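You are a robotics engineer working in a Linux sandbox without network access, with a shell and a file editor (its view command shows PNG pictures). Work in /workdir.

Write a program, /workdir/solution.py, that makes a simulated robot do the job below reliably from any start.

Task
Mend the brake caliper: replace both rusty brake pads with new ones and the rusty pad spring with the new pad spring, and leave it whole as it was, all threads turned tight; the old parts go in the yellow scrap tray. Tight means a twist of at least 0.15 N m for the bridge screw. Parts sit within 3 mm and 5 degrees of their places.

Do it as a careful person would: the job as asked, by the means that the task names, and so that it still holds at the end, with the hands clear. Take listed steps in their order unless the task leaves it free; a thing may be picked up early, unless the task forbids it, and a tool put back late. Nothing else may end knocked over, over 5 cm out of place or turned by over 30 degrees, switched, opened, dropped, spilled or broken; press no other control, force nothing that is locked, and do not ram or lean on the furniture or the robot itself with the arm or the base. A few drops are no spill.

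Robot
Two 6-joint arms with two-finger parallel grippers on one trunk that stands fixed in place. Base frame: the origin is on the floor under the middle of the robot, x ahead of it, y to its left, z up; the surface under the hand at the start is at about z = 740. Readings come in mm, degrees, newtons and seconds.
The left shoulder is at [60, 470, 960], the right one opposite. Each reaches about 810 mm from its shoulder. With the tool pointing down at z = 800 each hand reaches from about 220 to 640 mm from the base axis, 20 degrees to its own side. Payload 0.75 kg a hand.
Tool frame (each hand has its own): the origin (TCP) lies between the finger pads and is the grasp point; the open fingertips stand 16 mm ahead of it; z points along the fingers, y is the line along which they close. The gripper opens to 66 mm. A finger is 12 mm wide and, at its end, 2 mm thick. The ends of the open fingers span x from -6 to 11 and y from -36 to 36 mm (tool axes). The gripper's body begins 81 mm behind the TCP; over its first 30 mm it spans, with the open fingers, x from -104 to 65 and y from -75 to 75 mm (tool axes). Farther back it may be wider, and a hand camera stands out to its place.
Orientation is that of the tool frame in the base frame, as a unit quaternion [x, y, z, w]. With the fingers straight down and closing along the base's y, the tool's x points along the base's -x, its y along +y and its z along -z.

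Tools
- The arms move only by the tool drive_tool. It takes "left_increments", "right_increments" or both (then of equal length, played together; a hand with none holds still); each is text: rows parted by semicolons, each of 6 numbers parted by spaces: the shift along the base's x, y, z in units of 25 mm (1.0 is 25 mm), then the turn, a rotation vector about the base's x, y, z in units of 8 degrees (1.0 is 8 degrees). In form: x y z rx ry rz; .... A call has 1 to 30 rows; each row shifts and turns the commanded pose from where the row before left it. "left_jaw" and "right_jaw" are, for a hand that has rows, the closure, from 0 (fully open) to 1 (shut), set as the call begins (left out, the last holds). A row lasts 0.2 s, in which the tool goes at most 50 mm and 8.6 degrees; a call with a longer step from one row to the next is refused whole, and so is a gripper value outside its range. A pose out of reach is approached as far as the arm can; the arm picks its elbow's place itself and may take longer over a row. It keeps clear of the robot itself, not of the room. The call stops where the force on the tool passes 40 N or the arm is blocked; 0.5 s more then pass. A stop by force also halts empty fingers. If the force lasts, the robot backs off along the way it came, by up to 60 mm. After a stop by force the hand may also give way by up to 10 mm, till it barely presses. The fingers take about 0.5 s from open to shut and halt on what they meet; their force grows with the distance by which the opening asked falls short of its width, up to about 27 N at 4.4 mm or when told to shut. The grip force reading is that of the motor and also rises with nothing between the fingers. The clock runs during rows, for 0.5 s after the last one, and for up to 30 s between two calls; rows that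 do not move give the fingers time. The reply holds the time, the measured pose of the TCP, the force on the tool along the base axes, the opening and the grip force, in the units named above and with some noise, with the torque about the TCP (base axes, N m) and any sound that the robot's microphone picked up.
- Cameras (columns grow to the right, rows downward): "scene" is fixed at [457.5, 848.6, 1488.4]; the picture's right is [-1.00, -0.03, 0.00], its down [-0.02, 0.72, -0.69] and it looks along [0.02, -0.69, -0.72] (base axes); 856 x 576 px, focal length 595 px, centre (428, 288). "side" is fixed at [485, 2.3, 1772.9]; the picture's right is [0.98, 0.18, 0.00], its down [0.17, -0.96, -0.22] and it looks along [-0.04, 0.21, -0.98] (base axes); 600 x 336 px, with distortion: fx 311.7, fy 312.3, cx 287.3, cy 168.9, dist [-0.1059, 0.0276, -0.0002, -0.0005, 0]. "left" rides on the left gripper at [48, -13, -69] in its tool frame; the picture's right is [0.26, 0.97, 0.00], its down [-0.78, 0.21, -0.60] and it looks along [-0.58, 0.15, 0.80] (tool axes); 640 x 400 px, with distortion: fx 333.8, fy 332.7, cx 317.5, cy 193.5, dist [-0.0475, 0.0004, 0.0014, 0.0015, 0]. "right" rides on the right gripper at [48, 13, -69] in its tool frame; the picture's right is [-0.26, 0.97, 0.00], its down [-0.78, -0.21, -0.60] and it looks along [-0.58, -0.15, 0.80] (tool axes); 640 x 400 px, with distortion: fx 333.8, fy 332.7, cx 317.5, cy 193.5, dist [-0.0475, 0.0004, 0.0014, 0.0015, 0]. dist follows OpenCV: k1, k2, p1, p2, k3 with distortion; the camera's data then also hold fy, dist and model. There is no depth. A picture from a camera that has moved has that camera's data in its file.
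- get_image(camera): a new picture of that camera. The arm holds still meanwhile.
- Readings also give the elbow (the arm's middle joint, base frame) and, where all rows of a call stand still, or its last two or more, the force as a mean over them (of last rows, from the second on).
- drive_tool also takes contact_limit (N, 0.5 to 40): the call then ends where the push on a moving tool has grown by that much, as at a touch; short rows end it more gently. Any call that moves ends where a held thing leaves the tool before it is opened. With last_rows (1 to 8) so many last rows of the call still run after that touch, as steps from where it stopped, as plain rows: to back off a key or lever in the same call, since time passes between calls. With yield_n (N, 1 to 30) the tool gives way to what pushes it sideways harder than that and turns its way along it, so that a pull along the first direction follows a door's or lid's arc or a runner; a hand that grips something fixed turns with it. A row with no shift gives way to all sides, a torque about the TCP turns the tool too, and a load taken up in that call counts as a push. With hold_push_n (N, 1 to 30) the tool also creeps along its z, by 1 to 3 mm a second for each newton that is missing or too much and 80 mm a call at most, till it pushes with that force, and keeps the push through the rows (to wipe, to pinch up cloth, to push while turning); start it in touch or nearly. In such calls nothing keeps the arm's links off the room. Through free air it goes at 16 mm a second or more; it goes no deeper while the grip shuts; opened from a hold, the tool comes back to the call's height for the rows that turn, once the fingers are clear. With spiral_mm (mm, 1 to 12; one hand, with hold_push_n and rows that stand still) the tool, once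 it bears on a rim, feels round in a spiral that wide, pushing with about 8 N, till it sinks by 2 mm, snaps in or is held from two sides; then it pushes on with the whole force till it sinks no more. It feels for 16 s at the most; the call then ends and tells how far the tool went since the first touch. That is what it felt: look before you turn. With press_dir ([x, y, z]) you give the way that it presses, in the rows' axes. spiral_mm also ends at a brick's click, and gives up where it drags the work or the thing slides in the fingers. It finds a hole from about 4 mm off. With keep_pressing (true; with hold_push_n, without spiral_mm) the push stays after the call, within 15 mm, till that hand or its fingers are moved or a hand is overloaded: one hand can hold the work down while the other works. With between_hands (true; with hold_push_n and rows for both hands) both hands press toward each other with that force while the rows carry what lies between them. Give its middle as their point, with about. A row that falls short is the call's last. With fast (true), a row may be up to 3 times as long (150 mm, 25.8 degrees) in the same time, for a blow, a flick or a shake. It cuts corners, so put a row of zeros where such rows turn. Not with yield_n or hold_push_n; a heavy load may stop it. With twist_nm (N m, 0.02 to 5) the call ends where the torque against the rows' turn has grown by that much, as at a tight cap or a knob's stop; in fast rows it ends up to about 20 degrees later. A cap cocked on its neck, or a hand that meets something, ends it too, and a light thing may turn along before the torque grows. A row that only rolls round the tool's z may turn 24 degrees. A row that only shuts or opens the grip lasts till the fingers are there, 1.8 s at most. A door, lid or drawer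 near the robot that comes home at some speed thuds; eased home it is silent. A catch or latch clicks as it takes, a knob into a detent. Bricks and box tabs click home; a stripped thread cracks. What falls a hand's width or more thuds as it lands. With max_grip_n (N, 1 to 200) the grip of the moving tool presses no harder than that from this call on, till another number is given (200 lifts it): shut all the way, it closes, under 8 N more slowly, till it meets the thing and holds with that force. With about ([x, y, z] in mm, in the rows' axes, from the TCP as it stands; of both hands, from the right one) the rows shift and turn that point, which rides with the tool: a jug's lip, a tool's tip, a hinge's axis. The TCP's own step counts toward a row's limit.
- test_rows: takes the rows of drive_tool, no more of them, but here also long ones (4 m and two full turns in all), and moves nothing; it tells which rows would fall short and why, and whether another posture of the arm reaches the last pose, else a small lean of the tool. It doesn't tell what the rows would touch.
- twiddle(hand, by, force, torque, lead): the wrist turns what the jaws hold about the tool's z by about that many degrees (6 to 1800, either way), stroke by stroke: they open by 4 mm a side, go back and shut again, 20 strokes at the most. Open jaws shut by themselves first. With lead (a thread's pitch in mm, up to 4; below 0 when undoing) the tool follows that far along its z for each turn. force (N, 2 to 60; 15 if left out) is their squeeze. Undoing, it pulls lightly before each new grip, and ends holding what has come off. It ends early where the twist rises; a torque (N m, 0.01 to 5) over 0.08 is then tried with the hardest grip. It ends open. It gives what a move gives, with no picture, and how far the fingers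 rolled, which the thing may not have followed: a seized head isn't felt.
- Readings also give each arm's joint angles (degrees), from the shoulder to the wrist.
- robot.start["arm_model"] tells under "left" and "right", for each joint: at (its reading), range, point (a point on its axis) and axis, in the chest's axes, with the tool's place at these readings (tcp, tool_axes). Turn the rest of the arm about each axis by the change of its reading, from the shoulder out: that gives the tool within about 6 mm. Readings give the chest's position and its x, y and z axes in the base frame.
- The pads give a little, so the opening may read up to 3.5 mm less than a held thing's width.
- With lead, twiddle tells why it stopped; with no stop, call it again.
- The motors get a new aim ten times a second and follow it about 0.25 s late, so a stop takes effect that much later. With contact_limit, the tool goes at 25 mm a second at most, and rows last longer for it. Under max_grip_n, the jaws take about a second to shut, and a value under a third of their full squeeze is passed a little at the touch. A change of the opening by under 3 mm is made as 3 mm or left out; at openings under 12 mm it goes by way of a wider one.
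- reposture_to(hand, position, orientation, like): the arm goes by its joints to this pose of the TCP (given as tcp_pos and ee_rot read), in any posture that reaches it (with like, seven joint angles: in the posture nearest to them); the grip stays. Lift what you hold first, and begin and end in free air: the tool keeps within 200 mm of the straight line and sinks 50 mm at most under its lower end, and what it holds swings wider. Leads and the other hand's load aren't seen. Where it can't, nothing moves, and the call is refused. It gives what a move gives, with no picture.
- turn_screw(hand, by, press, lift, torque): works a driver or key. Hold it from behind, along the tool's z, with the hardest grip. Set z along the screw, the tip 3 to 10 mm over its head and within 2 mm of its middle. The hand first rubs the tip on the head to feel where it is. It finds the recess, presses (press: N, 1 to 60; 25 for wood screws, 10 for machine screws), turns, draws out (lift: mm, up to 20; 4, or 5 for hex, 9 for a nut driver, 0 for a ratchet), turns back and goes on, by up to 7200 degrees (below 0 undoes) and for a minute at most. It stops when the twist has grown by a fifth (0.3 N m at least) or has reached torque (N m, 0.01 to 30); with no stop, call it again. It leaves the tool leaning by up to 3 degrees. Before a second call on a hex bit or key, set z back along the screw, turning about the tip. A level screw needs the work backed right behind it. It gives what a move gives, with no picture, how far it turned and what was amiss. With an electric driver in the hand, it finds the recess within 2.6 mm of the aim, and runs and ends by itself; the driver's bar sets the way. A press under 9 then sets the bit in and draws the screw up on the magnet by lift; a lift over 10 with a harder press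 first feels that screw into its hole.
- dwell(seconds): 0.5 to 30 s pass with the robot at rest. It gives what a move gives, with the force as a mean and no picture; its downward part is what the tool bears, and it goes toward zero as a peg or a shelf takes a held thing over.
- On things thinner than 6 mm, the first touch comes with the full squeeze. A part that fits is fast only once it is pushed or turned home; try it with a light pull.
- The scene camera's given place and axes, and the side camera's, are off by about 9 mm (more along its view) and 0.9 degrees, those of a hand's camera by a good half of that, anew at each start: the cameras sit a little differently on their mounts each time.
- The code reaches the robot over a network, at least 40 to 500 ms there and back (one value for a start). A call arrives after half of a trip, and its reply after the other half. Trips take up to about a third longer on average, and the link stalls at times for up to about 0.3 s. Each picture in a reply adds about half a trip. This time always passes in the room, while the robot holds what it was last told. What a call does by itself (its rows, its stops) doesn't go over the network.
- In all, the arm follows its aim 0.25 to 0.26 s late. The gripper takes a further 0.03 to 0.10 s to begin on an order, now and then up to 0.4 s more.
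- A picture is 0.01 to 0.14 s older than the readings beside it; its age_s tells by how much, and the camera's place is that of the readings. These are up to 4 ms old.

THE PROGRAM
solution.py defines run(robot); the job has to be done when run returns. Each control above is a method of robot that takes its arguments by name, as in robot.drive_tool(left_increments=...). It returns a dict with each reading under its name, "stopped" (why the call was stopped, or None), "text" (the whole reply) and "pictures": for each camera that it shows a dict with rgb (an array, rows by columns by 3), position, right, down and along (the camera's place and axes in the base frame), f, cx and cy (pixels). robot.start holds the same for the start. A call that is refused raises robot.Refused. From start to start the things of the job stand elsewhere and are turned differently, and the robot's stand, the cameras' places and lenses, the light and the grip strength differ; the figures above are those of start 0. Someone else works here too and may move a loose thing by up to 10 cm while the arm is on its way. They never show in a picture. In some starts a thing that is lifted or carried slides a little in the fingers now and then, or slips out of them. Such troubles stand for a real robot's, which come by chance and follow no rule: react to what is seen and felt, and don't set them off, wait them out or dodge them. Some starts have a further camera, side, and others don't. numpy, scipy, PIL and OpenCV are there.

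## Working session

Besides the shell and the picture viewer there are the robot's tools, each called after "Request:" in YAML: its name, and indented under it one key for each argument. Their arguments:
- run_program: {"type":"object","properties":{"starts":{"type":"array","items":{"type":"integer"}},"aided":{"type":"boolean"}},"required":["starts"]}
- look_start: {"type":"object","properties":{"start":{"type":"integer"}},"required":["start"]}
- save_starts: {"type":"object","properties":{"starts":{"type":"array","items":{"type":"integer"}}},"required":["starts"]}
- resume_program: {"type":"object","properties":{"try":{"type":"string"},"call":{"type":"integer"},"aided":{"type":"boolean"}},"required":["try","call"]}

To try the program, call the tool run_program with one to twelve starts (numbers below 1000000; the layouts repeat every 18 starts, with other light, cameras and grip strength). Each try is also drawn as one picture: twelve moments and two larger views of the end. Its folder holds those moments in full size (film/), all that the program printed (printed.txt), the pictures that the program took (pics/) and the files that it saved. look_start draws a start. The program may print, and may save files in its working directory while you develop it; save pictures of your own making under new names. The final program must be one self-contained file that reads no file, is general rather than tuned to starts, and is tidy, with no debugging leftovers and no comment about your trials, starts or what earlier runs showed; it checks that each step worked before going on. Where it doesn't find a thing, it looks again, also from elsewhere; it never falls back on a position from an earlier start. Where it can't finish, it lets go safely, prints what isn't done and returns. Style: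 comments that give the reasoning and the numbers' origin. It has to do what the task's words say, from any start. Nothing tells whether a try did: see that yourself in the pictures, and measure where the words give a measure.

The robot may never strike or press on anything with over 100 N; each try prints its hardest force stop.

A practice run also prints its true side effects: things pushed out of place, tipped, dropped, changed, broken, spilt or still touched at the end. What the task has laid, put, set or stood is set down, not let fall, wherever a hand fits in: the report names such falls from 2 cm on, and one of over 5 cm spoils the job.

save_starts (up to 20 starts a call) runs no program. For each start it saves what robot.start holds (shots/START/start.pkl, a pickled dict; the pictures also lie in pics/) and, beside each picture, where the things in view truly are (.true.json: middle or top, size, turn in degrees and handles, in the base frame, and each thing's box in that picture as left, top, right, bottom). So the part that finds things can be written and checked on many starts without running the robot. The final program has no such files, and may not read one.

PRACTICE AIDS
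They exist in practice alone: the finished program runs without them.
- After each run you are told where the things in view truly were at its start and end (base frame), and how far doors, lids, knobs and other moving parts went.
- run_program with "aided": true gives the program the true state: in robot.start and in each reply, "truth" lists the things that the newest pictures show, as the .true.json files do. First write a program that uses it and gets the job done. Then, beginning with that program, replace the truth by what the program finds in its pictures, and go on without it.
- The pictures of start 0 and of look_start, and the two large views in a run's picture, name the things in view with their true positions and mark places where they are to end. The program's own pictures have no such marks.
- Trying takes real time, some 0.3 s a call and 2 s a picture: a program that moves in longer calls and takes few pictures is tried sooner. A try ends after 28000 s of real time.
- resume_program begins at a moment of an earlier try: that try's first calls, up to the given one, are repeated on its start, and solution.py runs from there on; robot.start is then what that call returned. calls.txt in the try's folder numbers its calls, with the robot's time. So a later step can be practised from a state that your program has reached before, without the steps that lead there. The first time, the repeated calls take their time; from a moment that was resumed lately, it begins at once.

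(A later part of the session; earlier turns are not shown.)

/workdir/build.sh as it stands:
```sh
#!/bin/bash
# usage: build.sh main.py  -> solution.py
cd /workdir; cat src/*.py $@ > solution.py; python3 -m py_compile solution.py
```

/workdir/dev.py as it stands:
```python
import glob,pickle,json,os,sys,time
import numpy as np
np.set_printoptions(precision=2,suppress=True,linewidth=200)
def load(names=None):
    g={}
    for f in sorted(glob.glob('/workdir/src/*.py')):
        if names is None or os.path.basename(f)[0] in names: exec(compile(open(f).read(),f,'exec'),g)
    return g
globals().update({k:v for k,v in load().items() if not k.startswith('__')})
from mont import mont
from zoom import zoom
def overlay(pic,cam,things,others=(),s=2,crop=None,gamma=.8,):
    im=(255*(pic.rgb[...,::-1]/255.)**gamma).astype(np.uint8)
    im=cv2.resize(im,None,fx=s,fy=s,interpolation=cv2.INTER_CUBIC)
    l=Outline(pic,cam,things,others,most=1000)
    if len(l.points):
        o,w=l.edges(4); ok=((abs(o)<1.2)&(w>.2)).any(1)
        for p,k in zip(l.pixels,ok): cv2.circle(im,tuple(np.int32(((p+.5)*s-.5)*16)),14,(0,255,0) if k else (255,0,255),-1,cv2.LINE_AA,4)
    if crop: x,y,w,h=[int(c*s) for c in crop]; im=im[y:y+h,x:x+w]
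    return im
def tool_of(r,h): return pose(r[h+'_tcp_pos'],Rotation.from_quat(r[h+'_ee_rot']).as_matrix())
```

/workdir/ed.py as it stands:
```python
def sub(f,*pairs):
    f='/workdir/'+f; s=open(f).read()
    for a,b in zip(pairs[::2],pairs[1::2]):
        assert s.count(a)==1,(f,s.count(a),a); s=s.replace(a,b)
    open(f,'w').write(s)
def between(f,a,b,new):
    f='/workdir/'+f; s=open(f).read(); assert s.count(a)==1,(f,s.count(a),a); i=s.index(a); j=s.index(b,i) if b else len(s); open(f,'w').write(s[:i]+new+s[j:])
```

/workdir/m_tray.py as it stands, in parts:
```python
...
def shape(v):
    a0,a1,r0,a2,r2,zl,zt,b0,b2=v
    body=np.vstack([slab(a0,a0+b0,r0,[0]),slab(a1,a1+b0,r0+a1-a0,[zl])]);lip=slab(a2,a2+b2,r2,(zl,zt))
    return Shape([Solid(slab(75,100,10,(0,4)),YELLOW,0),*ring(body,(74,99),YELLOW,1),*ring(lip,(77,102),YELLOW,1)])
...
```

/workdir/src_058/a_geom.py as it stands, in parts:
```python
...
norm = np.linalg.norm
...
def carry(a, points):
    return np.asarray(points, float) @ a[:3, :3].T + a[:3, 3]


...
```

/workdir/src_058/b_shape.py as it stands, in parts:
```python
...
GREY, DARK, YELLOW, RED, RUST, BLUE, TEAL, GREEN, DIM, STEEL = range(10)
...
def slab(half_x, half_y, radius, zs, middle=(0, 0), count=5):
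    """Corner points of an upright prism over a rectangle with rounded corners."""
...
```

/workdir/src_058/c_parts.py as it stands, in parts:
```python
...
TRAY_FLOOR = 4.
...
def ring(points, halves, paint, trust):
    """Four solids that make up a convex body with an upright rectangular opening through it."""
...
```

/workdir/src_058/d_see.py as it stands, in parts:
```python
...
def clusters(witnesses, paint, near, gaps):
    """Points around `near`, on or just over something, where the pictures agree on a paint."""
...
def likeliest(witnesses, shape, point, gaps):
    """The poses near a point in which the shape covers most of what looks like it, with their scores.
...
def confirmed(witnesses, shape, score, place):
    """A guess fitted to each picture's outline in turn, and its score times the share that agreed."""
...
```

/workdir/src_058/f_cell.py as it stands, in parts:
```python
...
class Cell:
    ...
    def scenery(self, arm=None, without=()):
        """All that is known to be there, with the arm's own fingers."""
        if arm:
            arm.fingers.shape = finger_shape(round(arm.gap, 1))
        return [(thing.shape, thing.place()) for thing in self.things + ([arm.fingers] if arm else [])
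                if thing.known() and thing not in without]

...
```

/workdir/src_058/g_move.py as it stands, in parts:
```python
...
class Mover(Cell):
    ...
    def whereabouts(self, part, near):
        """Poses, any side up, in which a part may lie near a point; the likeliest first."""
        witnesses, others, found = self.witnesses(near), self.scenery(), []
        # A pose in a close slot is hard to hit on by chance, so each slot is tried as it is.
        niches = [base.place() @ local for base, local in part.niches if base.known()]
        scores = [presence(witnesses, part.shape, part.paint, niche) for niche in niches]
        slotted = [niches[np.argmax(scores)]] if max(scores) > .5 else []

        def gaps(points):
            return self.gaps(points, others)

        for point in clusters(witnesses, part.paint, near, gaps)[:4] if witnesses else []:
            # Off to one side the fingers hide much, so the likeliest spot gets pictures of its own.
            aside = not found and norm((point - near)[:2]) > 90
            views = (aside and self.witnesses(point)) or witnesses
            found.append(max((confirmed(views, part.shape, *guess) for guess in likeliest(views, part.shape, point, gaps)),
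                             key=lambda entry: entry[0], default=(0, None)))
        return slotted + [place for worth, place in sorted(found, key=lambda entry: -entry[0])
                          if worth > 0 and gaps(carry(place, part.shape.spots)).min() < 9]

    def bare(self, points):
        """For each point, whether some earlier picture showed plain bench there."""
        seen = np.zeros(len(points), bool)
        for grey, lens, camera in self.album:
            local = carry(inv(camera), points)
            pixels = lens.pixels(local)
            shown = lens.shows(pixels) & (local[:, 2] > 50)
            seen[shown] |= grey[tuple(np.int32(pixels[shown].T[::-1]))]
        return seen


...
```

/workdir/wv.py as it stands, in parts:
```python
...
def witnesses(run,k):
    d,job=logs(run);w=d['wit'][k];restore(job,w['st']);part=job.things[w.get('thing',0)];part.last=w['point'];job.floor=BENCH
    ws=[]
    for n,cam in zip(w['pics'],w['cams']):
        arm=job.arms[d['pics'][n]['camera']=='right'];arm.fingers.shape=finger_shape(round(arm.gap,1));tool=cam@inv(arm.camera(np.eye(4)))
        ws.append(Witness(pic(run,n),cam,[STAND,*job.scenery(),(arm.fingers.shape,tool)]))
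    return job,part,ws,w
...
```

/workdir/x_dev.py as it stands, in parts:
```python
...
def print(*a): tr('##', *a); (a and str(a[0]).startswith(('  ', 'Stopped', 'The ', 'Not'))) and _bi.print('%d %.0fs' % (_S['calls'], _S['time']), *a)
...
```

```bash
cd /workdir && sed -n '/^class Witness/,$p' src/d_see.py; cat wv.py | head -40; cat t_wit.py
```

```text
class Witness:
    """What a picture says about a fallen part: by how much each pixel suits each paint better
    than it suits the things known to lie there."""

    def __init__(self, picture, camera, others):
        self.picture, self.camera, self.others = picture, camera, others
        self.depth, behind = (each.reshape(picture.grid.shape[:2]).repeat(4, 0).repeat(4, 1)
                              for each in first_hit(camera, picture.rays(picture.grid.reshape(-1, 2)), others))
        paints = picture.paint.copy()
        # Shadows on the bench and lit dark paint look like lining; steel may glare, or mirror the bench.
        steel = np.maximum(paints[STEEL], np.clip((picture.rgb.min(2) - 235) / 12, 0, 1))
        paints[DARK] = np.maximum(paints[DARK], paints[DIM])
        paints[STEEL] = (paints[GREY] + np.maximum(steel, .3 * paints[DIM])) / 2
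        paints[GREY] *= 1 - np.maximum(steel, .6 * paints[DIM])
        paints[DIM] *= 1 - steel
        self.gain = blurred(paints - np.take_along_axis(paints, behind[None], 0), 1.2)

    def says(self, points, paint):
        """The gain where these points show, and whether they do."""
        local = carry(inv(self.camera), points)
        pixels = self.picture.pixels(local)
        x, y = np.moveaxis(np.int32(pixels + .5).clip(0, self.picture.size - 1), -1, 0)
        shown = self.picture.shows(pixels) & (local[..., 2] > 30) & (local[..., 2] < self.depth[y, x] + 3)
        return self.gain[paint, y, x] * shown, shown


def lattice(*axes):
    return np.stack(np.meshgrid(*axes, indexing="ij"), -1)


def clusters(witnesses, paint, near, gaps):
    """Points around `near`, on or just over something, where the pictures agree on a paint."""
    span = np.arange(-210, 211, 6.)
    points = lattice(near[0] + span, near[1] + span, BENCH + np.arange(2, 170, 6.))
    gains, shown = zip(*(witness.says(points, paint) for witness in witnesses))
    ranked = np.sort(np.where(shown, gains, 1).clip(0), axis=0)
    agreed = (.85 * ranked[0] + .15 * ranked[-len(ranked) // 2] * (np.sum(shown, axis=0) > 2))
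    agreed *= (np.sum(shown, axis=0) >= min(2, len(witnesses))) & within_reach(points)
    agreed[agreed > .02] *= gaps(points[agreed > .02]) < 35
    mass = ndimage.gaussian_filter(agreed, 2.5)
    peaks = mass == ndimage.maximum_filter(mass, 11)
    mass /= 1 + (norm((points - near)[..., :2], axis=-1) / 120) ** 2
    peaks &= mass > max(.005, .15 * mass.max())
    return points[peaks][np.argsort(-mass[peaks])]


def presence(witnesses, shape, paint, place):
    """How clearly a shape's paint shows at a place: about 0.7 if it is there, under 0.2 if not."""
    skin, normals, paints = shape.skin(1500)
    sums = np.array([0., 5.])
    for witness in witnesses:
        facing = normals @ place[:3, :3].T @ unit(witness.camera[:3, 3] - place[:3, 3])
        sums += np.array(witness.says(carry(place, skin), paints)) @ (facing.clip(0) * (paints == paint))
    return sums[0] / sums[1]


def likeliest(witnesses, shape, point, gaps):
    """The poses near a point in which the shape covers most of what looks like it, with their scores.

    Many random attitudes are improved side by side. `gaps` tells how far points are from other
    things; the shape can neither lie in those nor float over them."""
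    skin, normals, paints = shape.skin(450)
    span, chance = np.arange(-75, 76, 3.), np.random.default_rng(0)
    room = np.array([gaps(sheet.reshape(-1, 3)).reshape(len(span), -1) for sheet in point + lattice(span, span, span)])
    sunk = (-1.5 - room).clip(0, 10)
    aloft = (span - np.maximum.accumulate(np.where(room < 0, span, -100), axis=2) - 4.5).clip(0, 15)

    def scores(turns, middles, every):
        points = (skin[::every] - shape.middle) @ turns.transpose(0, 2, 1) + middles[:, None]
        cells = tuple(np.moveaxis(np.int32((points - point - span[0]) / 3 + .5).clip(0, len(span) - 1), -1, 0))
        total = -.3 * sunk[cells].mean(1) - .006 * aloft[cells].min(1)
        for witness in witnesses:
            facing = (unit(witness.camera[:3, 3] - middles)[:, None] @ turns @ normals[::every].T)[:, 0]
            total += (witness.says(points, paints[::every])[0] * facing.clip(0)).mean(1)
        return total

    def improved(turns, middles, sizes, every):
        for size in sizes:
            steps = size * chance.standard_normal((len(turns), 24, 6)) * chance.random((len(turns), 24, 1))
            steps[:, 0] = 0
            turns = (turn(2 * steps[..., 3:].reshape(-1, 3)).reshape(-1, 24, 3, 3) @ turns[:, None]).reshape(-1, 3, 3)
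            middles = (middles[:, None] + steps[..., :3]).reshape(-1, 3)
            score = scores(turns, middles, every)
            best = score.reshape(-1, 24).argmax(1) + np.arange(0, len(score), 24)
            turns, middles = turns[best], middles[best]
        order = np.argsort(-score[best])
        return turns[order], middles[order], score[best][order]

    turns, middles = Rotation.random(4000, 0).as_matrix(), point + 9 * chance.standard_normal((4000, 3))
    best = np.argsort(-scores(turns, middles, 4))[:90]
    turns, middles, _ = improved(turns[best], middles[best], (12, 12, 10, 8, 8, 6, 6, 4), 4)
    # The parts look much alike when turned over or round, so the best few are tried in those ways too.
    flips = np.eye(3), rot_x(180), rot_y(180), rot_z(180)
    origins = (middles - turns @ shape.middle)[:7].repeat((15, 4, 4, 4, 4, 4, 4), 0)
    turns = np.array([*(rot_z(yaw) @ turns[0] for yaw in range(30, 360, 30)),
                      *(each @ flip for each in turns[:7] for flip in flips)])
    turns, middles, _ = improved(turns, origins + turns @ shape.middle, (10, 10, 8, 6, 6, 4, 4, 3, 3), 2)
    alike = np.einsum("aij,bij->ab", turns, turns) > 1 + 2 * np.cos(np.radians(18))
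    best = np.flatnonzero(~np.tril(alike, -1).any(1))[:12]
    turns, middles, score = improved(turns[best], middles[best], (4, 4, 3, 3, 2, 2, 2, 1.5, 1.5, 1, 1), 1)
    return [(score[k], pose(middles[k] - turns[k] @ shape.middle, turns[k]))
            for k in range(len(score)) if score[k] > .75 * score[0]]


def confirmed(witnesses, shape, score, place):
    """A guess fitted to each picture's outline in turn, and its score times the share that agreed."""
    doubt, about, shares = spread(3, 4), carry(place, shape.middle), []
    for witness in witnesses:
        result = fit(witness.picture, witness.camera, [(shape, place)], witness.others, doubt, about)
        shares.append(result.share * result.good(12, .5))
        if shares[-1]:
            place, doubt = result.step @ place, result.covariance + spread(.7, .3)
    return score * np.mean(shares), place
# wv.py run:wit ... : replays a search for a fallen part -> v/wv.png
from fv import *
def witnesses(run,k):
    d,job=logs(run);w=d['wit'][k];restore(job,w['st']);part=job.things[w.get('thing',0)];part.last=w['point'];job.floor=BENCH
    ws=[]
    for n,cam in zip(w['pics'],w['cams']):
        arm=job.arms[d['pics'][n]['camera']=='right'];arm.fingers.shape=finger_shape(round(arm.gap,1));tool=cam@inv(arm.camera(np.eye(4)))
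        ws.append(Witness(pic(run,n),cam,[STAND,*job.scenery(),(arm.fingers.shape,tool)]))
    return job,part,ws,w
def crop(w,c,size=260,half=75):
    px=w.picture.pixels(carry(inv(w.camera),c));x,y=np.int32(np.clip(px,half,w.picture.size-half))-half;return (x,y,2*half,2*half)
if __name__=='__main__':
    rows=[]
    for a in sys.argv[1:]:
        run,k=a.split(':');job,part,ws,w=witnesses(run,int(k));job.witnesses=lambda p:ws;t0=time.time()
        found=job.whereabouts(part,part.last);name={'new pad':'new brake pad','new spring':'new pad spring','rusty pad':'rusty brake pad','rusty spring':'rusty pad spring','bridge':'pad bridge'}[part.name]
        ts=[t for t in w['truth'] or [] if t['name']==name];t=min(ts,key=lambda t:norm(np.array(t['centre'][:2])-w['point'][:2])) if ts else None
        print(a,'%.0fs'%(time.time()-t0),'true',t and (t['centre'],t.get('tilt')),'clusters',clusters(ws,part.paint,part.last,lambda p:job.gaps(p,job.scenery()))[:3].round().tolist(),'found',[(carry(p,part.shape.middle).round().tolist(),p[2,:3].round(2).tolist()) for p in found])
        c=carry(found[0],part.shape.middle) if found else [*clusters(ws,part.paint,part.last,lambda p:job.gaps(p,job.scenery())),w['point']][0];row=[]
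        for x in ws:
            cr=crop(x,c);s=220/150
            row.append(cv2.resize(overlay(x.picture,x.camera,[(part.shape,found[0] if found else pose((0,0,0)))],x.others,s,cr),(220,220)))
        if '-g' in os.environ.get('O',''):
          for x in ws:
            a,b,c_,d=crop(x,c);g=x.gain[:,b:b+d,a:a+c_];row.append(cv2.resize(np.uint8(np.dstack([g[part.paint],g[DIM],g[part.paint]*0]).clip(0,1)*255),(220,220)))
        rows.append(np.hstack(row))
    W=max(r.shape[1] for r in rows);rows=[np.pad(r,((0,0),(0,W-r.shape[1]),(0,0))) for r in rows]
    if W<700 and len(rows)>1: rows+=[rows[0]*0]*(len(rows)%2);rows=[np.hstack(rows[i:i+2]) for i in range(0,len(rows),2)]
    cv2.imwrite('v/wv.png',np.vstack(rows))
# t_wit.py [filter] : replays all logged searches whose part was in view; prints the rank of the right pose
from wv import *
import glob,multiprocessing as mp
N={'new pad':'new brake pad','new spring':'new pad spring','rusty pad':'rusty brake pad','rusty spring':'rusty pad spring','bridge':'pad bridge'}
def one(run):
    out=[]
    try: d,job=logs(run)
    except Exception as e: return out
    for k,w in enumerate(d.get('wit',[])):
        if 'thing' not in w or not w['truth'] or len(w['pics'])<2: continue
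        name=job.things[w['thing']].name
        if FILT and FILT not in name: continue
        restore(job,w['st']);known=[t.place()[:3,3] for t in job.things if t.name==name and t.known()]
        ts=[t for t in w['truth'] if t['name']==N[name] and all(norm(t['centre']-p)>12 for p in known)]
        if not ts: continue
        t=min(ts,key=lambda t:norm(np.array(t['centre'][:2])-w['point'][:2]));dist=norm(np.array(t['centre'][:2])-w['point'][:2])
        if dist>200: continue
        job,part,ws,w=witnesses(run,k);job.witnesses=lambda p:ws;t0=time.time();part.last=w['point']
        found=job.whereabouts(part,part.last)
        errs=[(norm(carry(p,(0,0,6.3*('spring' in name)))-t['centre']),abs(angle_between(p[:3,2],EZ)-(t.get('tilt') or 0))) for p in found]
        rank=[i for i,e in enumerate(errs) if e[0]<9 and e[1]<20]
        out.append('%s:%d %s dist %.0f z %.0f tilt %s -> %s of %d %s %.0fs'%(run,k,name,dist,t['centre'][2]-740,t.get('tilt'),rank[0] if rank else 'MISS',len(found),np.round(errs[rank[0]] if rank else min(errs,default=0)),time.time()-t0))
    return out
FILT=sys.argv[1] if len(sys.argv)>1 else ''
runs=sorted(p.split('/')[1] for p in glob.glob('runs/%s*/fits.pkl'%(sys.argv[2] if len(sys.argv)>2 else '')))
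with mp.Pool(2) as P:
    for o in P.imap(one,runs):
        for l in o: print(l,flush=True)
```

```bash
cd /workdir && python3 - <<'E'
from wv import *
job,part,ws,w=witnesses('059_start138',8)
gaps=lambda p: job.gaps(p,job.scenery())
pts=clusters(ws,part.paint,part.last,gaps); print(pts)
for s,p in likeliest(ws,part.shape,pts[0],gaps):
    c=confirmed(ws,part.shape,s,p); print('%.3f'%s,p[:3,3].round(1),p[2,:3].round(2),'-> %.3f'%c[0],c[1][:3,3].round(1),c[1][2,:3].round(2),'low %.1f'%gaps(carry(c[1],part.shape.spots)).min())
print([t for t in w['truth'] if 'rusty pad s' in t['name']])
print(part.shape.corners.min(0),part.shape.corners.max(0))
E
python3 wv.py 059_start138:8
```

```text
[[499.45 214.29 754.  ]]
0.883 [498.4 213.9 743.2] [-0.  0.  1.] -> 0.170 [498.4 214.4 743.5] [-0.01 -0.    1.  ] low -2.0
0.879 [499.8 213.8 743.8] [0.01 0.02 1.  ] -> 0.170 [498.4 214.  744. ] [0.02 0.03 1.  ] low -2.0
0.814 [498.1 216.  747.8] [0.29 0.04 0.96] -> 0.317 [498.6 213.4 743.2] [ 0.09 -0.01  1.  ] low -2.0
0.760 [497.5 212.8 753.1] [ 0.43 -0.2   0.88] -> 0.168 [499.4 212.3 751.7] [ 0.27 -0.17  0.95] low -1.9
0.755 [496.9 216.2 757. ] [ 0.05 -0.35 -0.94] -> 0.326 [498.5 213.4 747.3] [ 0.04 -0.08 -1.  ] low -6.6
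0.754 [497.7 213.9 756.4] [ 0.09  0.32 -0.94] -> 0.573 [498.6 213.9 744.7] [ 0.01  0.06 -1.  ] low -8.6
0.742 [497.5 215.3 756.9] [ 0.2   0.33 -0.92] -> 0.425 [498.4 213.8 745.2] [ 0.13  0.07 -0.99] low -10.3
0.719 [497.2 215.7 755.8] [ 0.04  0.18 -0.98] -> 0.551 [498.4 212.8 746.1] [ 0.06  0.04 -1.  ] low -7.8
0.716 [498.1 211.1 758.1] [ 0.14 -0.39 -0.91] -> 0.372 [497.9 210.1 749.1] [ 0.23 -0.25 -0.94] low -9.1
0.715 [497.8 208.2 757.1] [-0.01 -0.4  -0.91] -> 0.165 [494.5 207.1 753.6] [-0.04 -0.34 -0.94] low -1.9
[{'name': 'rusty pad spring', 'centre': [492.0, 216.0, 750.0], 'size': [80.0, 38.0, 13.0], 'yaw': 75.0, 'tilt': 0, 'foot_top_z': [744.0, 757.0]}]
[-19. -40.   0.] [19.  40.  12.6]
059_start138:8 4s true ([492.0, 216.0, 750.0], 0) clusters [[499.0, 214.0, 754.0]] found [([499.0, 214.0, 738.0], [0.01, 0.06, -1.0])]
```

View /workdir/v/wv.png

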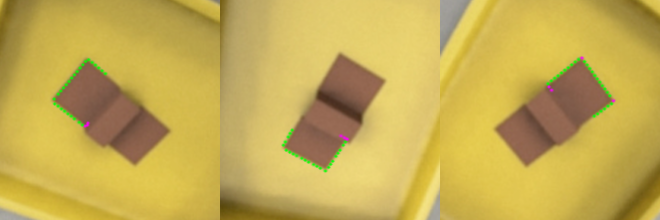

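```bash
cd /workdir && sed -n '1,/^class Witness/p' src/d_see.py | sed -n '55,215p'; cat src/b_shape.py | sed -n 1,93p; sed -n '80,146p' src/c_parts.py
```

```text
class Picture(Lens):
    """A picture, and for each paint a map of how likely each pixel is to show it."""

    def __init__(self, data, cast=None):
        super().__init__(data)
        self.rgb, self.given, self.lens = np.asarray(data["rgb"], np.float32), camera_pose(data), Lens(data)
        self.grid = np.stack(np.meshgrid(np.arange(2, self.size[0], 4), np.arange(2, self.size[1], 4)), -1)
        self.cast = cast
        features = self._colour_features()
        odds = np.zeros((STEEL + 1, *self.rgb.shape[:2]), np.float32)
        for paint, mean, deviation in PAINTS:
            miss = (((features - np.float32(mean)) / np.float32(deviation)) ** 2).sum(2)
            odds[paint] = (1 + miss / 6) ** -4.5 / np.prod(deviation)
        self.paint = odds / odds.sum(0)
        # A lining is as grey as the bench, only dimmer, by 0.35 to 1 in log brightness.
        self.paint[DIM] = self.paint[[GREY, DARK]].sum(0) * np.clip((.5 - abs(features[..., 0] + .68)) / .14, 0, 1)
        # Bright steel shines from dark grey to white, but always about 0.09 bluer than the bench.
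        tint = cv2.GaussianBlur(features[..., 2], (0, 0), .9)
        self.paint[STEEL] = self.paint[GREY] * np.clip(np.minimum(tint - .03, .24 - tint) / .035, 0, 1)

    def _colour_features(self):
        """Log brightness, red-green and blue-yellow, all relative to the bench's grey."""
        logs = np.log(self.rgb[2::4, 2::4] + 10)
        light = logs.mean(2)
        grey = (np.ptp(logs, axis=2) < .33) & (light >= np.percentile(light, 95) - .45)
        if self.cast is None:
            bench = grey & over_bench(on_plane(self.given, self.rays(self.grid), BENCH))
            self.cast = np.median((logs - light[..., None])[bench], axis=0) if bench.any() else np.zeros(3)
        white = self.cast + (np.median(light[grey]) if grey.sum() > 100 else np.log(180))
        logs = np.log(cv2.GaussianBlur(self.rgb, (0, 0), .7) + 10) - np.float32(white - .05)
        red, green, blue = np.moveaxis(logs, 2, 0)
        return np.dstack([(red + green + blue) / 3, red - green, blue - (red + green) / 2])

    def uncovered(self, camera, things):
        """For every fourth pixel, whether none of the things shows there."""
        depth = first_hit(camera, self.rays(self.grid.reshape(-1, 2)), things)[0]
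        return np.isinf(depth).reshape(self.grid.shape[:2])


def sample(image, pixels):
    pixels = pixels.astype(np.float32)
    return cv2.remap(image, pixels[..., 0], pixels[..., 1], cv2.INTER_LINEAR,
                     borderMode=cv2.BORDER_REPLICATE)


def first_hit(camera, rays, things):
    """Depth and paint of the nearest thing along sight lines; the bench counts as grey."""
    depth, paint = np.full(len(rays), np.inf), np.full(len(rays), GREY)
    for shape, place in things:
        local = inv(place) @ camera
        turned_rays = rays @ local[:3, :3].T
        off = norm(np.cross(unit(turned_rays), shape.middle - local[:3, 3]), axis=1)
        near = np.flatnonzero(off < shape.radius)
        if len(near):
            reach, colour = shape.hit(local[:3, 3], turned_rays[near])
            paint[near] = np.where(reach < depth[near], colour, paint[near])
            depth[near] = np.minimum(depth[near], reach)
    return depth, paint


class Outline:
    """The points where some things' silhouettes should part two paints in a picture."""

    def __init__(self, picture, camera, things, others=(), margin=3, most=420, side=2.5):
        parts = []
        for shape, place in things:
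            facing = shape.planes @ np.r_[carry(inv(place), camera[:3, 3]), 1] > 0
            rim = facing[shape.faces[:, 0]] != facing[shape.faces[:, 1]]
            outward = shape.planes[shape.faces[rim], :3].sum(1)
            parts.append((carry(place, shape.spots[rim]), shape.steps[rim] @ place[:3, :3].T,
                          outward @ place[:3, :3].T, shape.spot_paint[rim], shape.trust[rim]))
        points, steps, outward, paint, trust = (np.concatenate(x) for x in zip(*parts))
        view = inv(camera)
        local = carry(view, points)
        pixels = picture.pixels(local)
        along = picture.pixels(carry(view, points + .1 * steps)) - pixels
        length = 10 * norm(along, axis=1) * picture.shows(pixels, margin) * (local[:, 2] > 15)
        # One point for about every 3 px of outline, so that near and far edges count alike.
        marks = np.cumsum(length) // max(3., length.sum() / (2 * most))
        keep = np.flatnonzero(np.diff(marks, prepend=0) > 0)
        points, outward, paint, trust, local, pixels, along = (
            x[keep] for x in (points, outward, paint, trust, local, pixels, along))
        normals = unit(along[:, ::-1] * (1, -1))
        out = picture.pixels(carry(view, points + .01 * outward)) - pixels
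        normals *= np.where((out * normals).sum(1) < 0, -1, 1)[:, None]
        probes = np.vstack([pixels + k * normals for k in (-.5, -side, .7, side)])
        depth, seen = first_hit(camera, picture.rays(probes), [*things, *others])
        depth, seen = depth.reshape(4, -1), seen.reshape(4, -1)
        keep = ((depth[0] > local[:, 2] - 2.5) & (seen[0] == paint) & (seen[1] == paint)
                & (seen[2] == seen[3]) & (seen[3] != paint))
        self.points, self.pixels, self.normals = points[keep], pixels[keep], normals[keep]
        self.inner, self.outer, self.trust = paint[keep], seen[3][keep], trust[keep]
        self.picture, self.view = picture, view

    def slopes(self, about):
        """Pixels of travel of each point for each of the six numbers of a change."""
        moved = [carry(self.view @ motion(.01 * change, about), self.points) for change in np.eye(6)]
        return np.moveaxis(self.picture.pixels(np.array(moved)) - self.pixels, 0, 2) * 100

    def edges(self, reach):
        """Along each normal: offsets of colour steps, and how well each suits the two paints."""
        offsets = np.arange(-reach - 3, reach + 3.1, .5)
        line = self.pixels[:, None] + offsets[:, None] * self.normals[:, None]
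        along = self.normals[:, None, ::-1] * (1, -1)
        colours = sum(sample(self.picture.rgb, line + k * along) for k in (-1, 0, 1)) / 3
        lead = np.zeros(line.shape[:2])
        for paint in set(self.inner) | set(self.outer):
            sign = 1. * (self.inner == paint) - .5 * (self.outer == paint)
            lead += sign[:, None] * sample(self.picture.paint[paint], line)
        count = len(offsets) - 12
        suits = sum(lead[:, k:k + count] - lead[:, 12 - k:12 - k + count] for k in (0, 1, 2, 3)) / 4
        slope = sum(colours[:, 6 + k:6 + k + count] - colours[:, 6 - k:6 - k + count] for k in (1, 2))
        slope = norm(slope, axis=2)
        # Steel loses its tint at a grazing view, so there any sharp step from a grey counts too.
        grey = sample(self.picture.paint[GREY], line)[:, 2:2 + count] * (self.inner == STEEL)[:, None]
        suits = np.maximum(suits, grey * np.clip((slope - 12) / 50, 0, .5))
        before, here, after = slope[:, :-2], slope[:, 1:-1], slope[:, 2:]
        peak = (here > before) & (here >= after) & self.picture.shows(line[:, 7:-7], 2)
        fine = .25 * (before - after) / np.minimum(before - 2 * here + after, -1e-6)
        worth = np.clip(suits[:, 1:-1], 0, 1) * (here / slope.max(1, keepdims=True).clip(12)) ** .5
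        return offsets[7:-7] + np.clip(fine, -.25, .25), peak * worth


class Fit:
    """A fitted motion of the things (base frame), its covariance and how much outline agreed.

    `ends` is the share in the direction where it is least: a bar's sides agree even if it has slid."""

    def __init__(self, step, covariance=None, count=0, share=0., ends=0.):
        self.step, self.covariance, self.count, self.share, self.ends = step, covariance, count, share, ends

    def good(self, count, share, ends=0.):
        return self.count >= count and self.share >= share and self.ends >= ends


def contrast(line, paints, free, pixels, side):
    """For trial places of an outline's points: how well they part their paints, summed."""
    score, valid = 0, True
    for sign in (-1, 1):
        x, y = np.moveaxis(np.rint(pixels + sign * side * line.normals).astype(int), -1, 0)
        valid &= free[(y // 4 + 1).clip(0, free.shape[0] - 1), (x // 4 + 1).clip(0, free.shape[1] - 1)]
        x, y = x.clip(0, paints.shape[2] - 1), y.clip(0, paints.shape[1] - 1)
        score = score - sign * (paints[line.inner, y, x] - .5 * paints[line.outer, y, x])
    return (score * valid).sum(-1)


def blurred(paints, blur):
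    return np.array([cv2.GaussianBlur(paint, (0, 0), blur) for paint in paints])


def rough_search(picture, camera, things, others, covariance, about):
    """A change within the covariance under which the outline parts the right paints best."""
    line = Outline(picture, camera, things, margin=-70, most=200, side=4)
    if len(line.points) < 10:
        return np.zeros(6)
    free, chance = np.pad(picture.uncovered(camera, others), 1), np.random.default_rng(0)
    slopes, root = line.slopes(about), np.linalg.cholesky(covariance)
    mean, scatter = np.zeros(6), 1.3 * np.eye(6)
    for blur, counts in ((4, (3000, 1000)), (2.5, (600, 600)), (1.5, (400, 400))):

# ---------------------------------------------------------------------------------------------
# Shapes. Every thing is a few convex solids, each of one paint.
# ---------------------------------------------------------------------------------------------

GREY, DARK, YELLOW, RED, RUST, BLUE, TEAL, GREEN, DIM, STEEL = range(10)


class Solid:
    """A convex hull. `trust` weighs its outline in a fit; at 0 it only hides what lies behind."""

    def __init__(self, points, paint, trust=1.0):
        self.points, self.paint, self.trust = np.asarray(points, float), paint, trust
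        hull = ConvexHull(self.points)
        _, first, face = np.unique(hull.equations.round(3) + 0.0, axis=0, return_index=True,
                                   return_inverse=True)
        self.planes, face = hull.equations[first], face.ravel()
        self.triangles, self.normals = self.points[hull.simplices], hull.equations[:, :3]
        self.edges = [(*sorted(set(hull.simplices[i]) & set(hull.simplices[j])), face[i], face[j])
                      for i, near in enumerate(hull.neighbors) for j in near
                      if i < j and face[i] != face[j]]


class Shape:
    """Solids that move as one, with points every 1.5 mm along their edges."""

    def __init__(self, solids):
        self.solids = solids
        self.planes = np.vstack([s.planes for s in solids])
        self.starts = np.cumsum([0] + [len(s.planes) for s in solids[:-1]])
        self.paints = np.array([s.paint for s in solids])
        self.corners = np.vstack([s.points for s in solids])
        self.middle = (self.corners.min(0) + self.corners.max(0)) / 2
        self.radius = norm(self.corners - self.middle, axis=1).max()
        rows = []
        for solid, start in zip(solids, self.starts):
            for a, b, face, other in solid.edges if solid.trust else []:
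                a, b = solid.points[a], solid.points[b]
                count = int(np.ceil(norm(b - a) / 1.5))
                rows += [np.r_[a + (b - a) * (k + .5) / count, (b - a) / count, start + face,
                               start + other, solid.paint, solid.trust] for k in range(count)]
        rows = np.array(rows).reshape(-1, 10)
        self.spots, self.steps, self.trust = rows[:, :3], rows[:, 3:6], rows[:, 9]
        self.faces, self.spot_paint = rows[:, 6:8].astype(int), rows[:, 8].astype(int)

    def hit(self, origin, rays):
        """How far along each ray (in its own lengths) the shape begins, and the paint there."""
        slope = (rays @ self.planes[:, :3].T).astype(np.float32)
        slope[slope == 0] = 1e-9
        reach = -(self.planes[:, :3] @ origin + self.planes[:, 3]).astype(np.float32) / slope
        enter = np.maximum.reduceat(np.where(slope < 0, reach, -np.inf), self.starts, axis=1)
        leave = np.minimum.reduceat(np.where(slope > 0, reach, np.inf), self.starts, axis=1)
        enter[(enter >= leave) | (leave <= 0)] = np.inf
        return enter.min(1), self.paints[enter.argmin(1)]

    def clearance(self, points):
        """A lower bound on each point's distance from the shape; below 0 inside it."""
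        depth = points @ self.planes[:, :3].T + self.planes[:, 3]
        return np.maximum.reduceat(depth, self.starts, axis=1).min(1)

    def skin(self, count):
        """At most so many points spread over the surface, with the normal and the paint at each."""
        corners, normals, paints = (np.concatenate(x) for x in zip(*(
            (solid.triangles, solid.normals, [solid.paint] * len(solid.normals)) for solid in self.solids)))
        areas = np.cumsum(norm(np.cross(corners[:, 1] - corners[:, 0], corners[:, 2] - corners[:, 0]), axis=1))
        k = np.searchsorted(areas, (np.arange(count) + .5) / count * areas[-1])
        points = np.einsum("nc,ncx->nx", np.random.default_rng(0).dirichlet((1, 1, 1), count), corners[k])
        outer = self.clearance(points + .5 * normals[k]) > .2
        return points[outer], normals[k[outer]], paints[k[outer]]


def joined(*members):
    """One shape from several, each given with its place."""
    return Shape([Solid(carry(place, solid.points), solid.paint, solid.trust)
                  for shape, place in members for solid in shape.solids])


def box(xs, ys, zs):
    return np.array([[x, y, z] for x in xs for y in ys for z in zs], float)


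def slab(half_x, half_y, radius, zs, middle=(0, 0), count=5):
    """Corner points of an upright prism over a rectangle with rounded corners."""
    arc = np.radians(np.linspace(0, 90, count))
    quarter = np.c_[half_x - radius + radius * np.cos(arc), half_y - radius + radius * np.sin(arc)]
    ring = np.vstack([quarter * (a, b) for a in (1, -1) for b in (1, -1)])
    return np.array([[x + middle[0], y + middle[1], z]
                     for x, y in np.unique(ring.round(6), axis=0) for z in zs])


def disc(radius, zs, middle=(0, 0), count=6):
    return slab(radius, radius, radius, zs, middle, count)

    for side in (1, -1):
        solids += [Solid(box((side * 26, side * 26.3), (-42, 42), (40, DECK - .4)), DARK, 0),
                   Solid(box((-26, 26), (side * 42, side * 42.3), (40, DECK - .4)), DARK, 0),
                   Solid(np.vstack([box((-10, 10), [side * 60, side * 72], (9, 57)),
                                    box((-10, 10), [side * 90], (9, 35))]), STEEL, 0),
                   Solid(disc(5.5, (DECK - 1, DECK + 4), (0, side * SCREW_SPAN), 3), STEEL, 0)]
        for end in (1, -1):
            piston = np.vstack([disc(20.7, (side * 36, side * 52.2), (end * 21, 66), 4),
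                                disc(17.7, [side * 55.2], (end * 21, 66), 4)])
            solids += [Solid(across(piston), RED, .2),
                       Solid(across(disc(6.4, (side * 38, side * 50.4), (end * 58, 76), 3)), DARK, .1),
                       Solid(disc(5.3, (9.7, 14), (side * 49.3, end * 91.3), 3), STEEL, .3)]
    return Shape(solids)


def rack_shape():
    """The rack of new pads; its two slots run along y."""
    return Shape([Solid(box((-42, 42), (-50, 50), (0, 19.5)), DARK),
                  Solid(box((-42, 42), (-66, 66), (0, 3)), DARK),
                  *(Solid(disc(5.3, (3, 8), (0, y), 3), STEEL, .3) for y in (-58, 58))])


def key_shape():
    """The hex key in its block, about the key's shaft; the block runs along +y."""
    handle = np.vstack([slab(37.7, 8.7, 6, (100, 112)), slab(34.7, 4.7, 3, (96, 116))])
    return Shape([Solid(box((-14, 14), (-16, 114), (0, 34.5)), GREY, 0),
                  Solid(box((-14, 14), (-32, 130), (0, 8)), GREY, 0),
                  *(Solid(disc(5.5, (8, 13), (0, y), 3), STEEL, 0) for y in (-24, 122)),
                  Solid(disc(3.2, (34, 90), count=3), DARK), Solid(handle, GREEN),
                  Solid(disc(6, (83.5, 98), count=3), GREEN, .2),
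                  *(Solid(disc(4.6, (34.4, 34.6), (0, y)), DARK) for y in (62, 98))])


def tray_shape():
    """Lengthwise along y; its wall ends in a wider lip."""
    wall = np.vstack([slab(83, 108, 10, [0]), slab(84, 109, 11, [36])])
    return Shape([Solid(slab(75, 100, 10, (0, TRAY_FLOOR)), YELLOW, 0), *ring(wall, (74, 99), YELLOW, 1),
                  *ring(slab(88, 113, 17, (36, 40)), (77, 102), YELLOW, 1)])


def pad_shape(plate):
    """Origin in the middle of its 14 x 82 x 64 box; the lining faces +x, the tab is on top."""
    return Shape([Solid(across(slab(41, 22.9, 4.2, (-7, -2.3), (0, -9.1), 4)), plate),
                  Solid(across(slab(13.9, 15.9, 4.5, (-7, -2.3), (0, 15.9), 4)), plate),
                  Solid(across(slab(38.5, 22, 4, (-2.3, 6.8), (0, -9), 4)), DIM, .15)])


def bridge_shape():
    """Origin between its feet, level with their soles; lengthwise along y."""
    bar = np.vstack([slab(13.05, 69.2, 13, (9, 15), count=7), slab(12, 68.2, 12, (8, 16), count=7)])
    return Shape([Solid(bar, YELLOW),
                  *(Solid(disc(11.9, (0, 8.5), (0, y)), YELLOW) for y in (-SCREW_SPAN, SCREW_SPAN))])


def screw_shape():
    """Origin under the head, 13 wide and 8 high; the M8 shank reaches 25 down from there."""
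    return Shape([Solid(np.vstack([disc(6.5, (0, 7.5)), disc(5.9, [8.1])]), DARK),
                  Solid(disc(3.5, (-25, 0), count=4), DARK, .5)])


def spring_shape(paint):
    """Origin under its middle. A bent sheet: two flat wings along y and a hump between them."""
    solids = [Solid(box((-19, 19), (-8.2, 8.2), (11.8, 12.6)), paint)]
    for side in (1, -1):
        wall = np.vstack([box((-19, 19), (9.9, 10.7), [0]), box((-19, 19), (7.4, 8.2), [12.6])])
        solids += [Solid(points * (1, side, 1), paint) for points in (wall, box((-19, 19), (10.6, 40), (0, .8)))]
    return Shape(solids)
```

```bash
cd /workdir && cat fv.py | head -30; ./build.sh; (timeout 550 python3 t_wit.py "" 05 > /tmp/wit_base.txt 2>&1); wc -l /tmp/wit_base.txt; grep -vc "> 0 of" /tmp/wit_base.txt; grep -v "> 0 of" /tmp/wit_base.txt
```

```text
# offline replay of logged fits:  fv.py run:fit run:fit ...  -> v/fv.png
from dev import *
import cv2
G=Job.__init__.__globals__
_runs={}
def logs(run):
    if run not in _runs:
        _runs.clear()
        d=pickle.load(open('runs/%s/fits.pkl'%run,'rb'));st=pickle.load(open('runs/%s/start.pkl'%run,'rb'))
        class R: start=st
        _runs[run]=d,Job(R)
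    return _runs[run]
def restore(job,st):
    de=lambda r:None if r is None else (job.arms if r[0]=='arm' else job.things)[r[1]]
    job.state[:]=st['state'];job.doubt[:]=st['doubt'];job.busy=de(st['busy']);vars(job).update(st['job'])
    for t,(b,v) in zip(job.things,st['things']): vars(t).update({k:x for k,x in v.items() if k!='paint'});t.base=de(b)
    for a,(h,v) in zip(job.arms,st['arms']): vars(a).update(v);a.held=de(h)
def pic(run,n):
    d,job=logs(run);p=d['pics'][n];return Picture(dict(p,rgb=cv2.imdecode(p['rgb'],1)),job.casts[p['camera']])
def state(run,k):
    d,job=logs(run);f=d['fits'][k];restore(job,f['st']);arm=job.arms[f['side']=='right']
    return job,pic(run,f['pic']),arm,job.things[f['thing']] if f['thing'] is not None else arm.fingers,f
def tile(job,p,arm,thing,size=330,paint=None):
    px=p.pixels(carry(inv(arm.camera())@thing.place(),thing.shape.corners));lo,hi=px.min(0),px.max(0);w=min(400,max(hi-lo)+40);c=np.clip((lo+hi)/2,w/2,p.size-w/2)
    s=size/w;crop=(*(c-w/2),w,w);im=overlay(p,arm.camera(),[(thing.shape,thing.place())],job.scenery(arm,[thing]),s,crop);out=[cv2.resize(im,(size,size))]
    if paint is not None:
        x,y,w,_=map(int,crop);out.append(cv2.resize(cv2.cvtColor(np.uint8(255*p.paint[paint][y:y+w,x:x+w]),cv2.COLOR_GRAY2BGR),(size,size)))
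    return np.vstack(out)
if __name__=='__main__':
    ims=[]
40 /tmp/wit_base.txt
23
multiprocessing.pool.RemoteTraceback: 
"""
Traceback (most recent call last):
  File "/workdir/t_wit.py", line 19, in one
    found=job.whereabouts(part,part.last)
  File "/workdir/src/g_move.py", line 235, in whereabouts
    slotted = [niches[np.argmax(scores)]] if max(scores) > .5 else []
                                             ~~~^^^^^^^^
ValueError: max() iterable argument is empty
"""

The above exception was the direct cause of the following exception:

Traceback (most recent call last):
  File "/workdir/t_wit.py", line 27, in <module>
    for o in P.imap(one,runs):
             ~~~~~~^^^^^^^^^^
ValueError: max() iterable argument is empty
```

```bash
cd /workdir && sed -i "s/if FILT and FILT not in name: continue/if name=='bridge' or (FILT and FILT not in name): continue/" t_wit.py && (timeout 570 python3 t_wit.py "" 05 > /tmp/wit_base.txt 2>&1); wc -l /tmp/wit_base.txt; grep -vc "> 0 of" /tmp/wit_base.txt; grep -v "> 0 of" /tmp/wit_base.txt
```

```text
94 /tmp/wit_base.txt
14
058_start124:0 new spring dist 47 z 103 tilt 178 -> MISS of 1 [10.  2.] 6s
058_start124:1 new spring dist 41 z 103 tilt 179 -> MISS of 1 [10.  1.] 7s
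058_start127:0 rusty spring dist 4 z 105 tilt 28 -> MISS of 2 [ 8. 28.] 7s
059_start136:0 rusty spring dist 5 z 105 tilt 28 -> 1 of 2 [4. 0.] 6s
059_start138:8 rusty spring dist 8 z 10 tilt 0 -> MISS of 1 [ 14. 177.] 6s
059_start139:7 new pad dist 29 z 32 tilt 72 -> 1 of 2 [6. 2.] 5s
059_start139:8 new pad dist 8 z 37 tilt 9 -> MISS of 1 [35. 99.] 3s
059_start139:10 new pad dist 32 z 27 tilt 90 -> 1 of 2 [5. 1.] 4s
059_start139:11 new pad dist 20 z 27 tilt 90 -> 1 of 2 [5. 1.] 4s
059_start143:5 rusty spring dist 10 z 107 tilt 24 -> MISS of 2 [ 8. 22.] 7s
059_start143:6 rusty pad dist 36 z 36 tilt 0 -> MISS of 2 [10.  3.] 8s
059_start143:8 rusty pad dist 94 z 36 tilt 0 -> MISS of 1 [102. 125.] 4s
059_start147:0 rusty pad dist 9 z 76 tilt 0 -> MISS of 2 [13.  2.] 10s
059_start147:1 rusty pad dist 10 z 76 tilt 0 -> MISS of 3 [10.  4.] 10s
```

```bash
cd /workdir && python3 - <<'E'
from ed import *
sub('src/c_parts.py', '''    """Lengthwise along y; its wall ends in a wider lip."""
''', '''    """Lengthwise along y; its wall ends in a wider lip.

    The floor is made 2.5 mm too low, or a small error in height would bury a thin sheet in it."""
''', 'slab(75, 100, 10, (0, TRAY_FLOOR)), YELLOW, 0), *ring(wall, (74, 99), YELLOW, 1),\n                  *ring(slab(88', 'slab(75, 100, 10, (0, TRAY_FLOOR - 2.5)), YELLOW, 0),\n                  *ring(wall, (74, 99), YELLOW, 1), *ring(slab(88')
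between('src/g_move.py', '        for point in clusters(witnesses, part.paint, near, gaps)', '    def bare(self', '''        def judged(views, guess):
            worth, place = confirmed(views, part.shape, *guess)
            gap = gaps(carry(place, part.shape.spots)).min()    # it neither floats nor lies deep in anything
            return worth * (gap < 9) * (1 if gap > -5 else .3), place

        for point in clusters(witnesses, part.paint, near, gaps)[:4] if witnesses else []:
            # Off to one side the fingers hide much, so the likeliest spot gets pictures of its own.
            aside = not found and norm((point - near)[:2]) > 90
            views = (aside and self.witnesses(point)) or witnesses
            found.append(max((judged(views, guess) for guess in likeliest(views, part.shape, point, gaps)),
                             key=lambda entry: entry[0], default=(0, None)))
        return slotted + [place for worth, place in sorted(found, key=lambda entry: -entry[0]) if worth > 0]

''')
E
./build.sh; (timeout 570 python3 t_wit.py "" 05 > /tmp/wit_new.txt 2>&1); wc -l /tmp/wit_new.txt; grep -vc "> 0 of" /tmp/wit_new.txt; grep -v "> 0 of" /tmp/wit_new.txt
```

```text
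94 /tmp/wit_new.txt
13
058_start124:0 new spring dist 47 z 103 tilt 178 -> MISS of 1 [10.  2.] 6s
058_start124:1 new spring dist 41 z 103 tilt 179 -> MISS of 1 [10.  1.] 8s
058_start127:0 rusty spring dist 4 z 105 tilt 28 -> MISS of 2 [ 8. 28.] 6s
059_start136:0 rusty spring dist 5 z 105 tilt 28 -> 1 of 2 [4. 0.] 7s
059_start139:7 new pad dist 29 z 32 tilt 72 -> 1 of 2 [6. 2.] 4s
059_start139:8 new pad dist 8 z 37 tilt 9 -> MISS of 1 [35. 99.] 3s
059_start139:10 new pad dist 32 z 27 tilt 90 -> 1 of 2 [5. 1.] 3s
059_start139:11 new pad dist 20 z 27 tilt 90 -> 1 of 2 [5. 1.] 4s
059_start143:5 rusty spring dist 10 z 107 tilt 24 -> MISS of 2 [ 8. 22.] 7s
059_start143:6 rusty pad dist 36 z 36 tilt 0 -> MISS of 2 [10.  3.] 7s
059_start143:8 rusty pad dist 94 z 36 tilt 0 -> MISS of 1 [102. 125.] 5s
059_start147:0 rusty pad dist 9 z 76 tilt 0 -> MISS of 2 [13.  2.] 9s
059_start147:1 rusty pad dist 10 z 76 tilt 0 -> MISS of 3 [10.  4.] 9s
```

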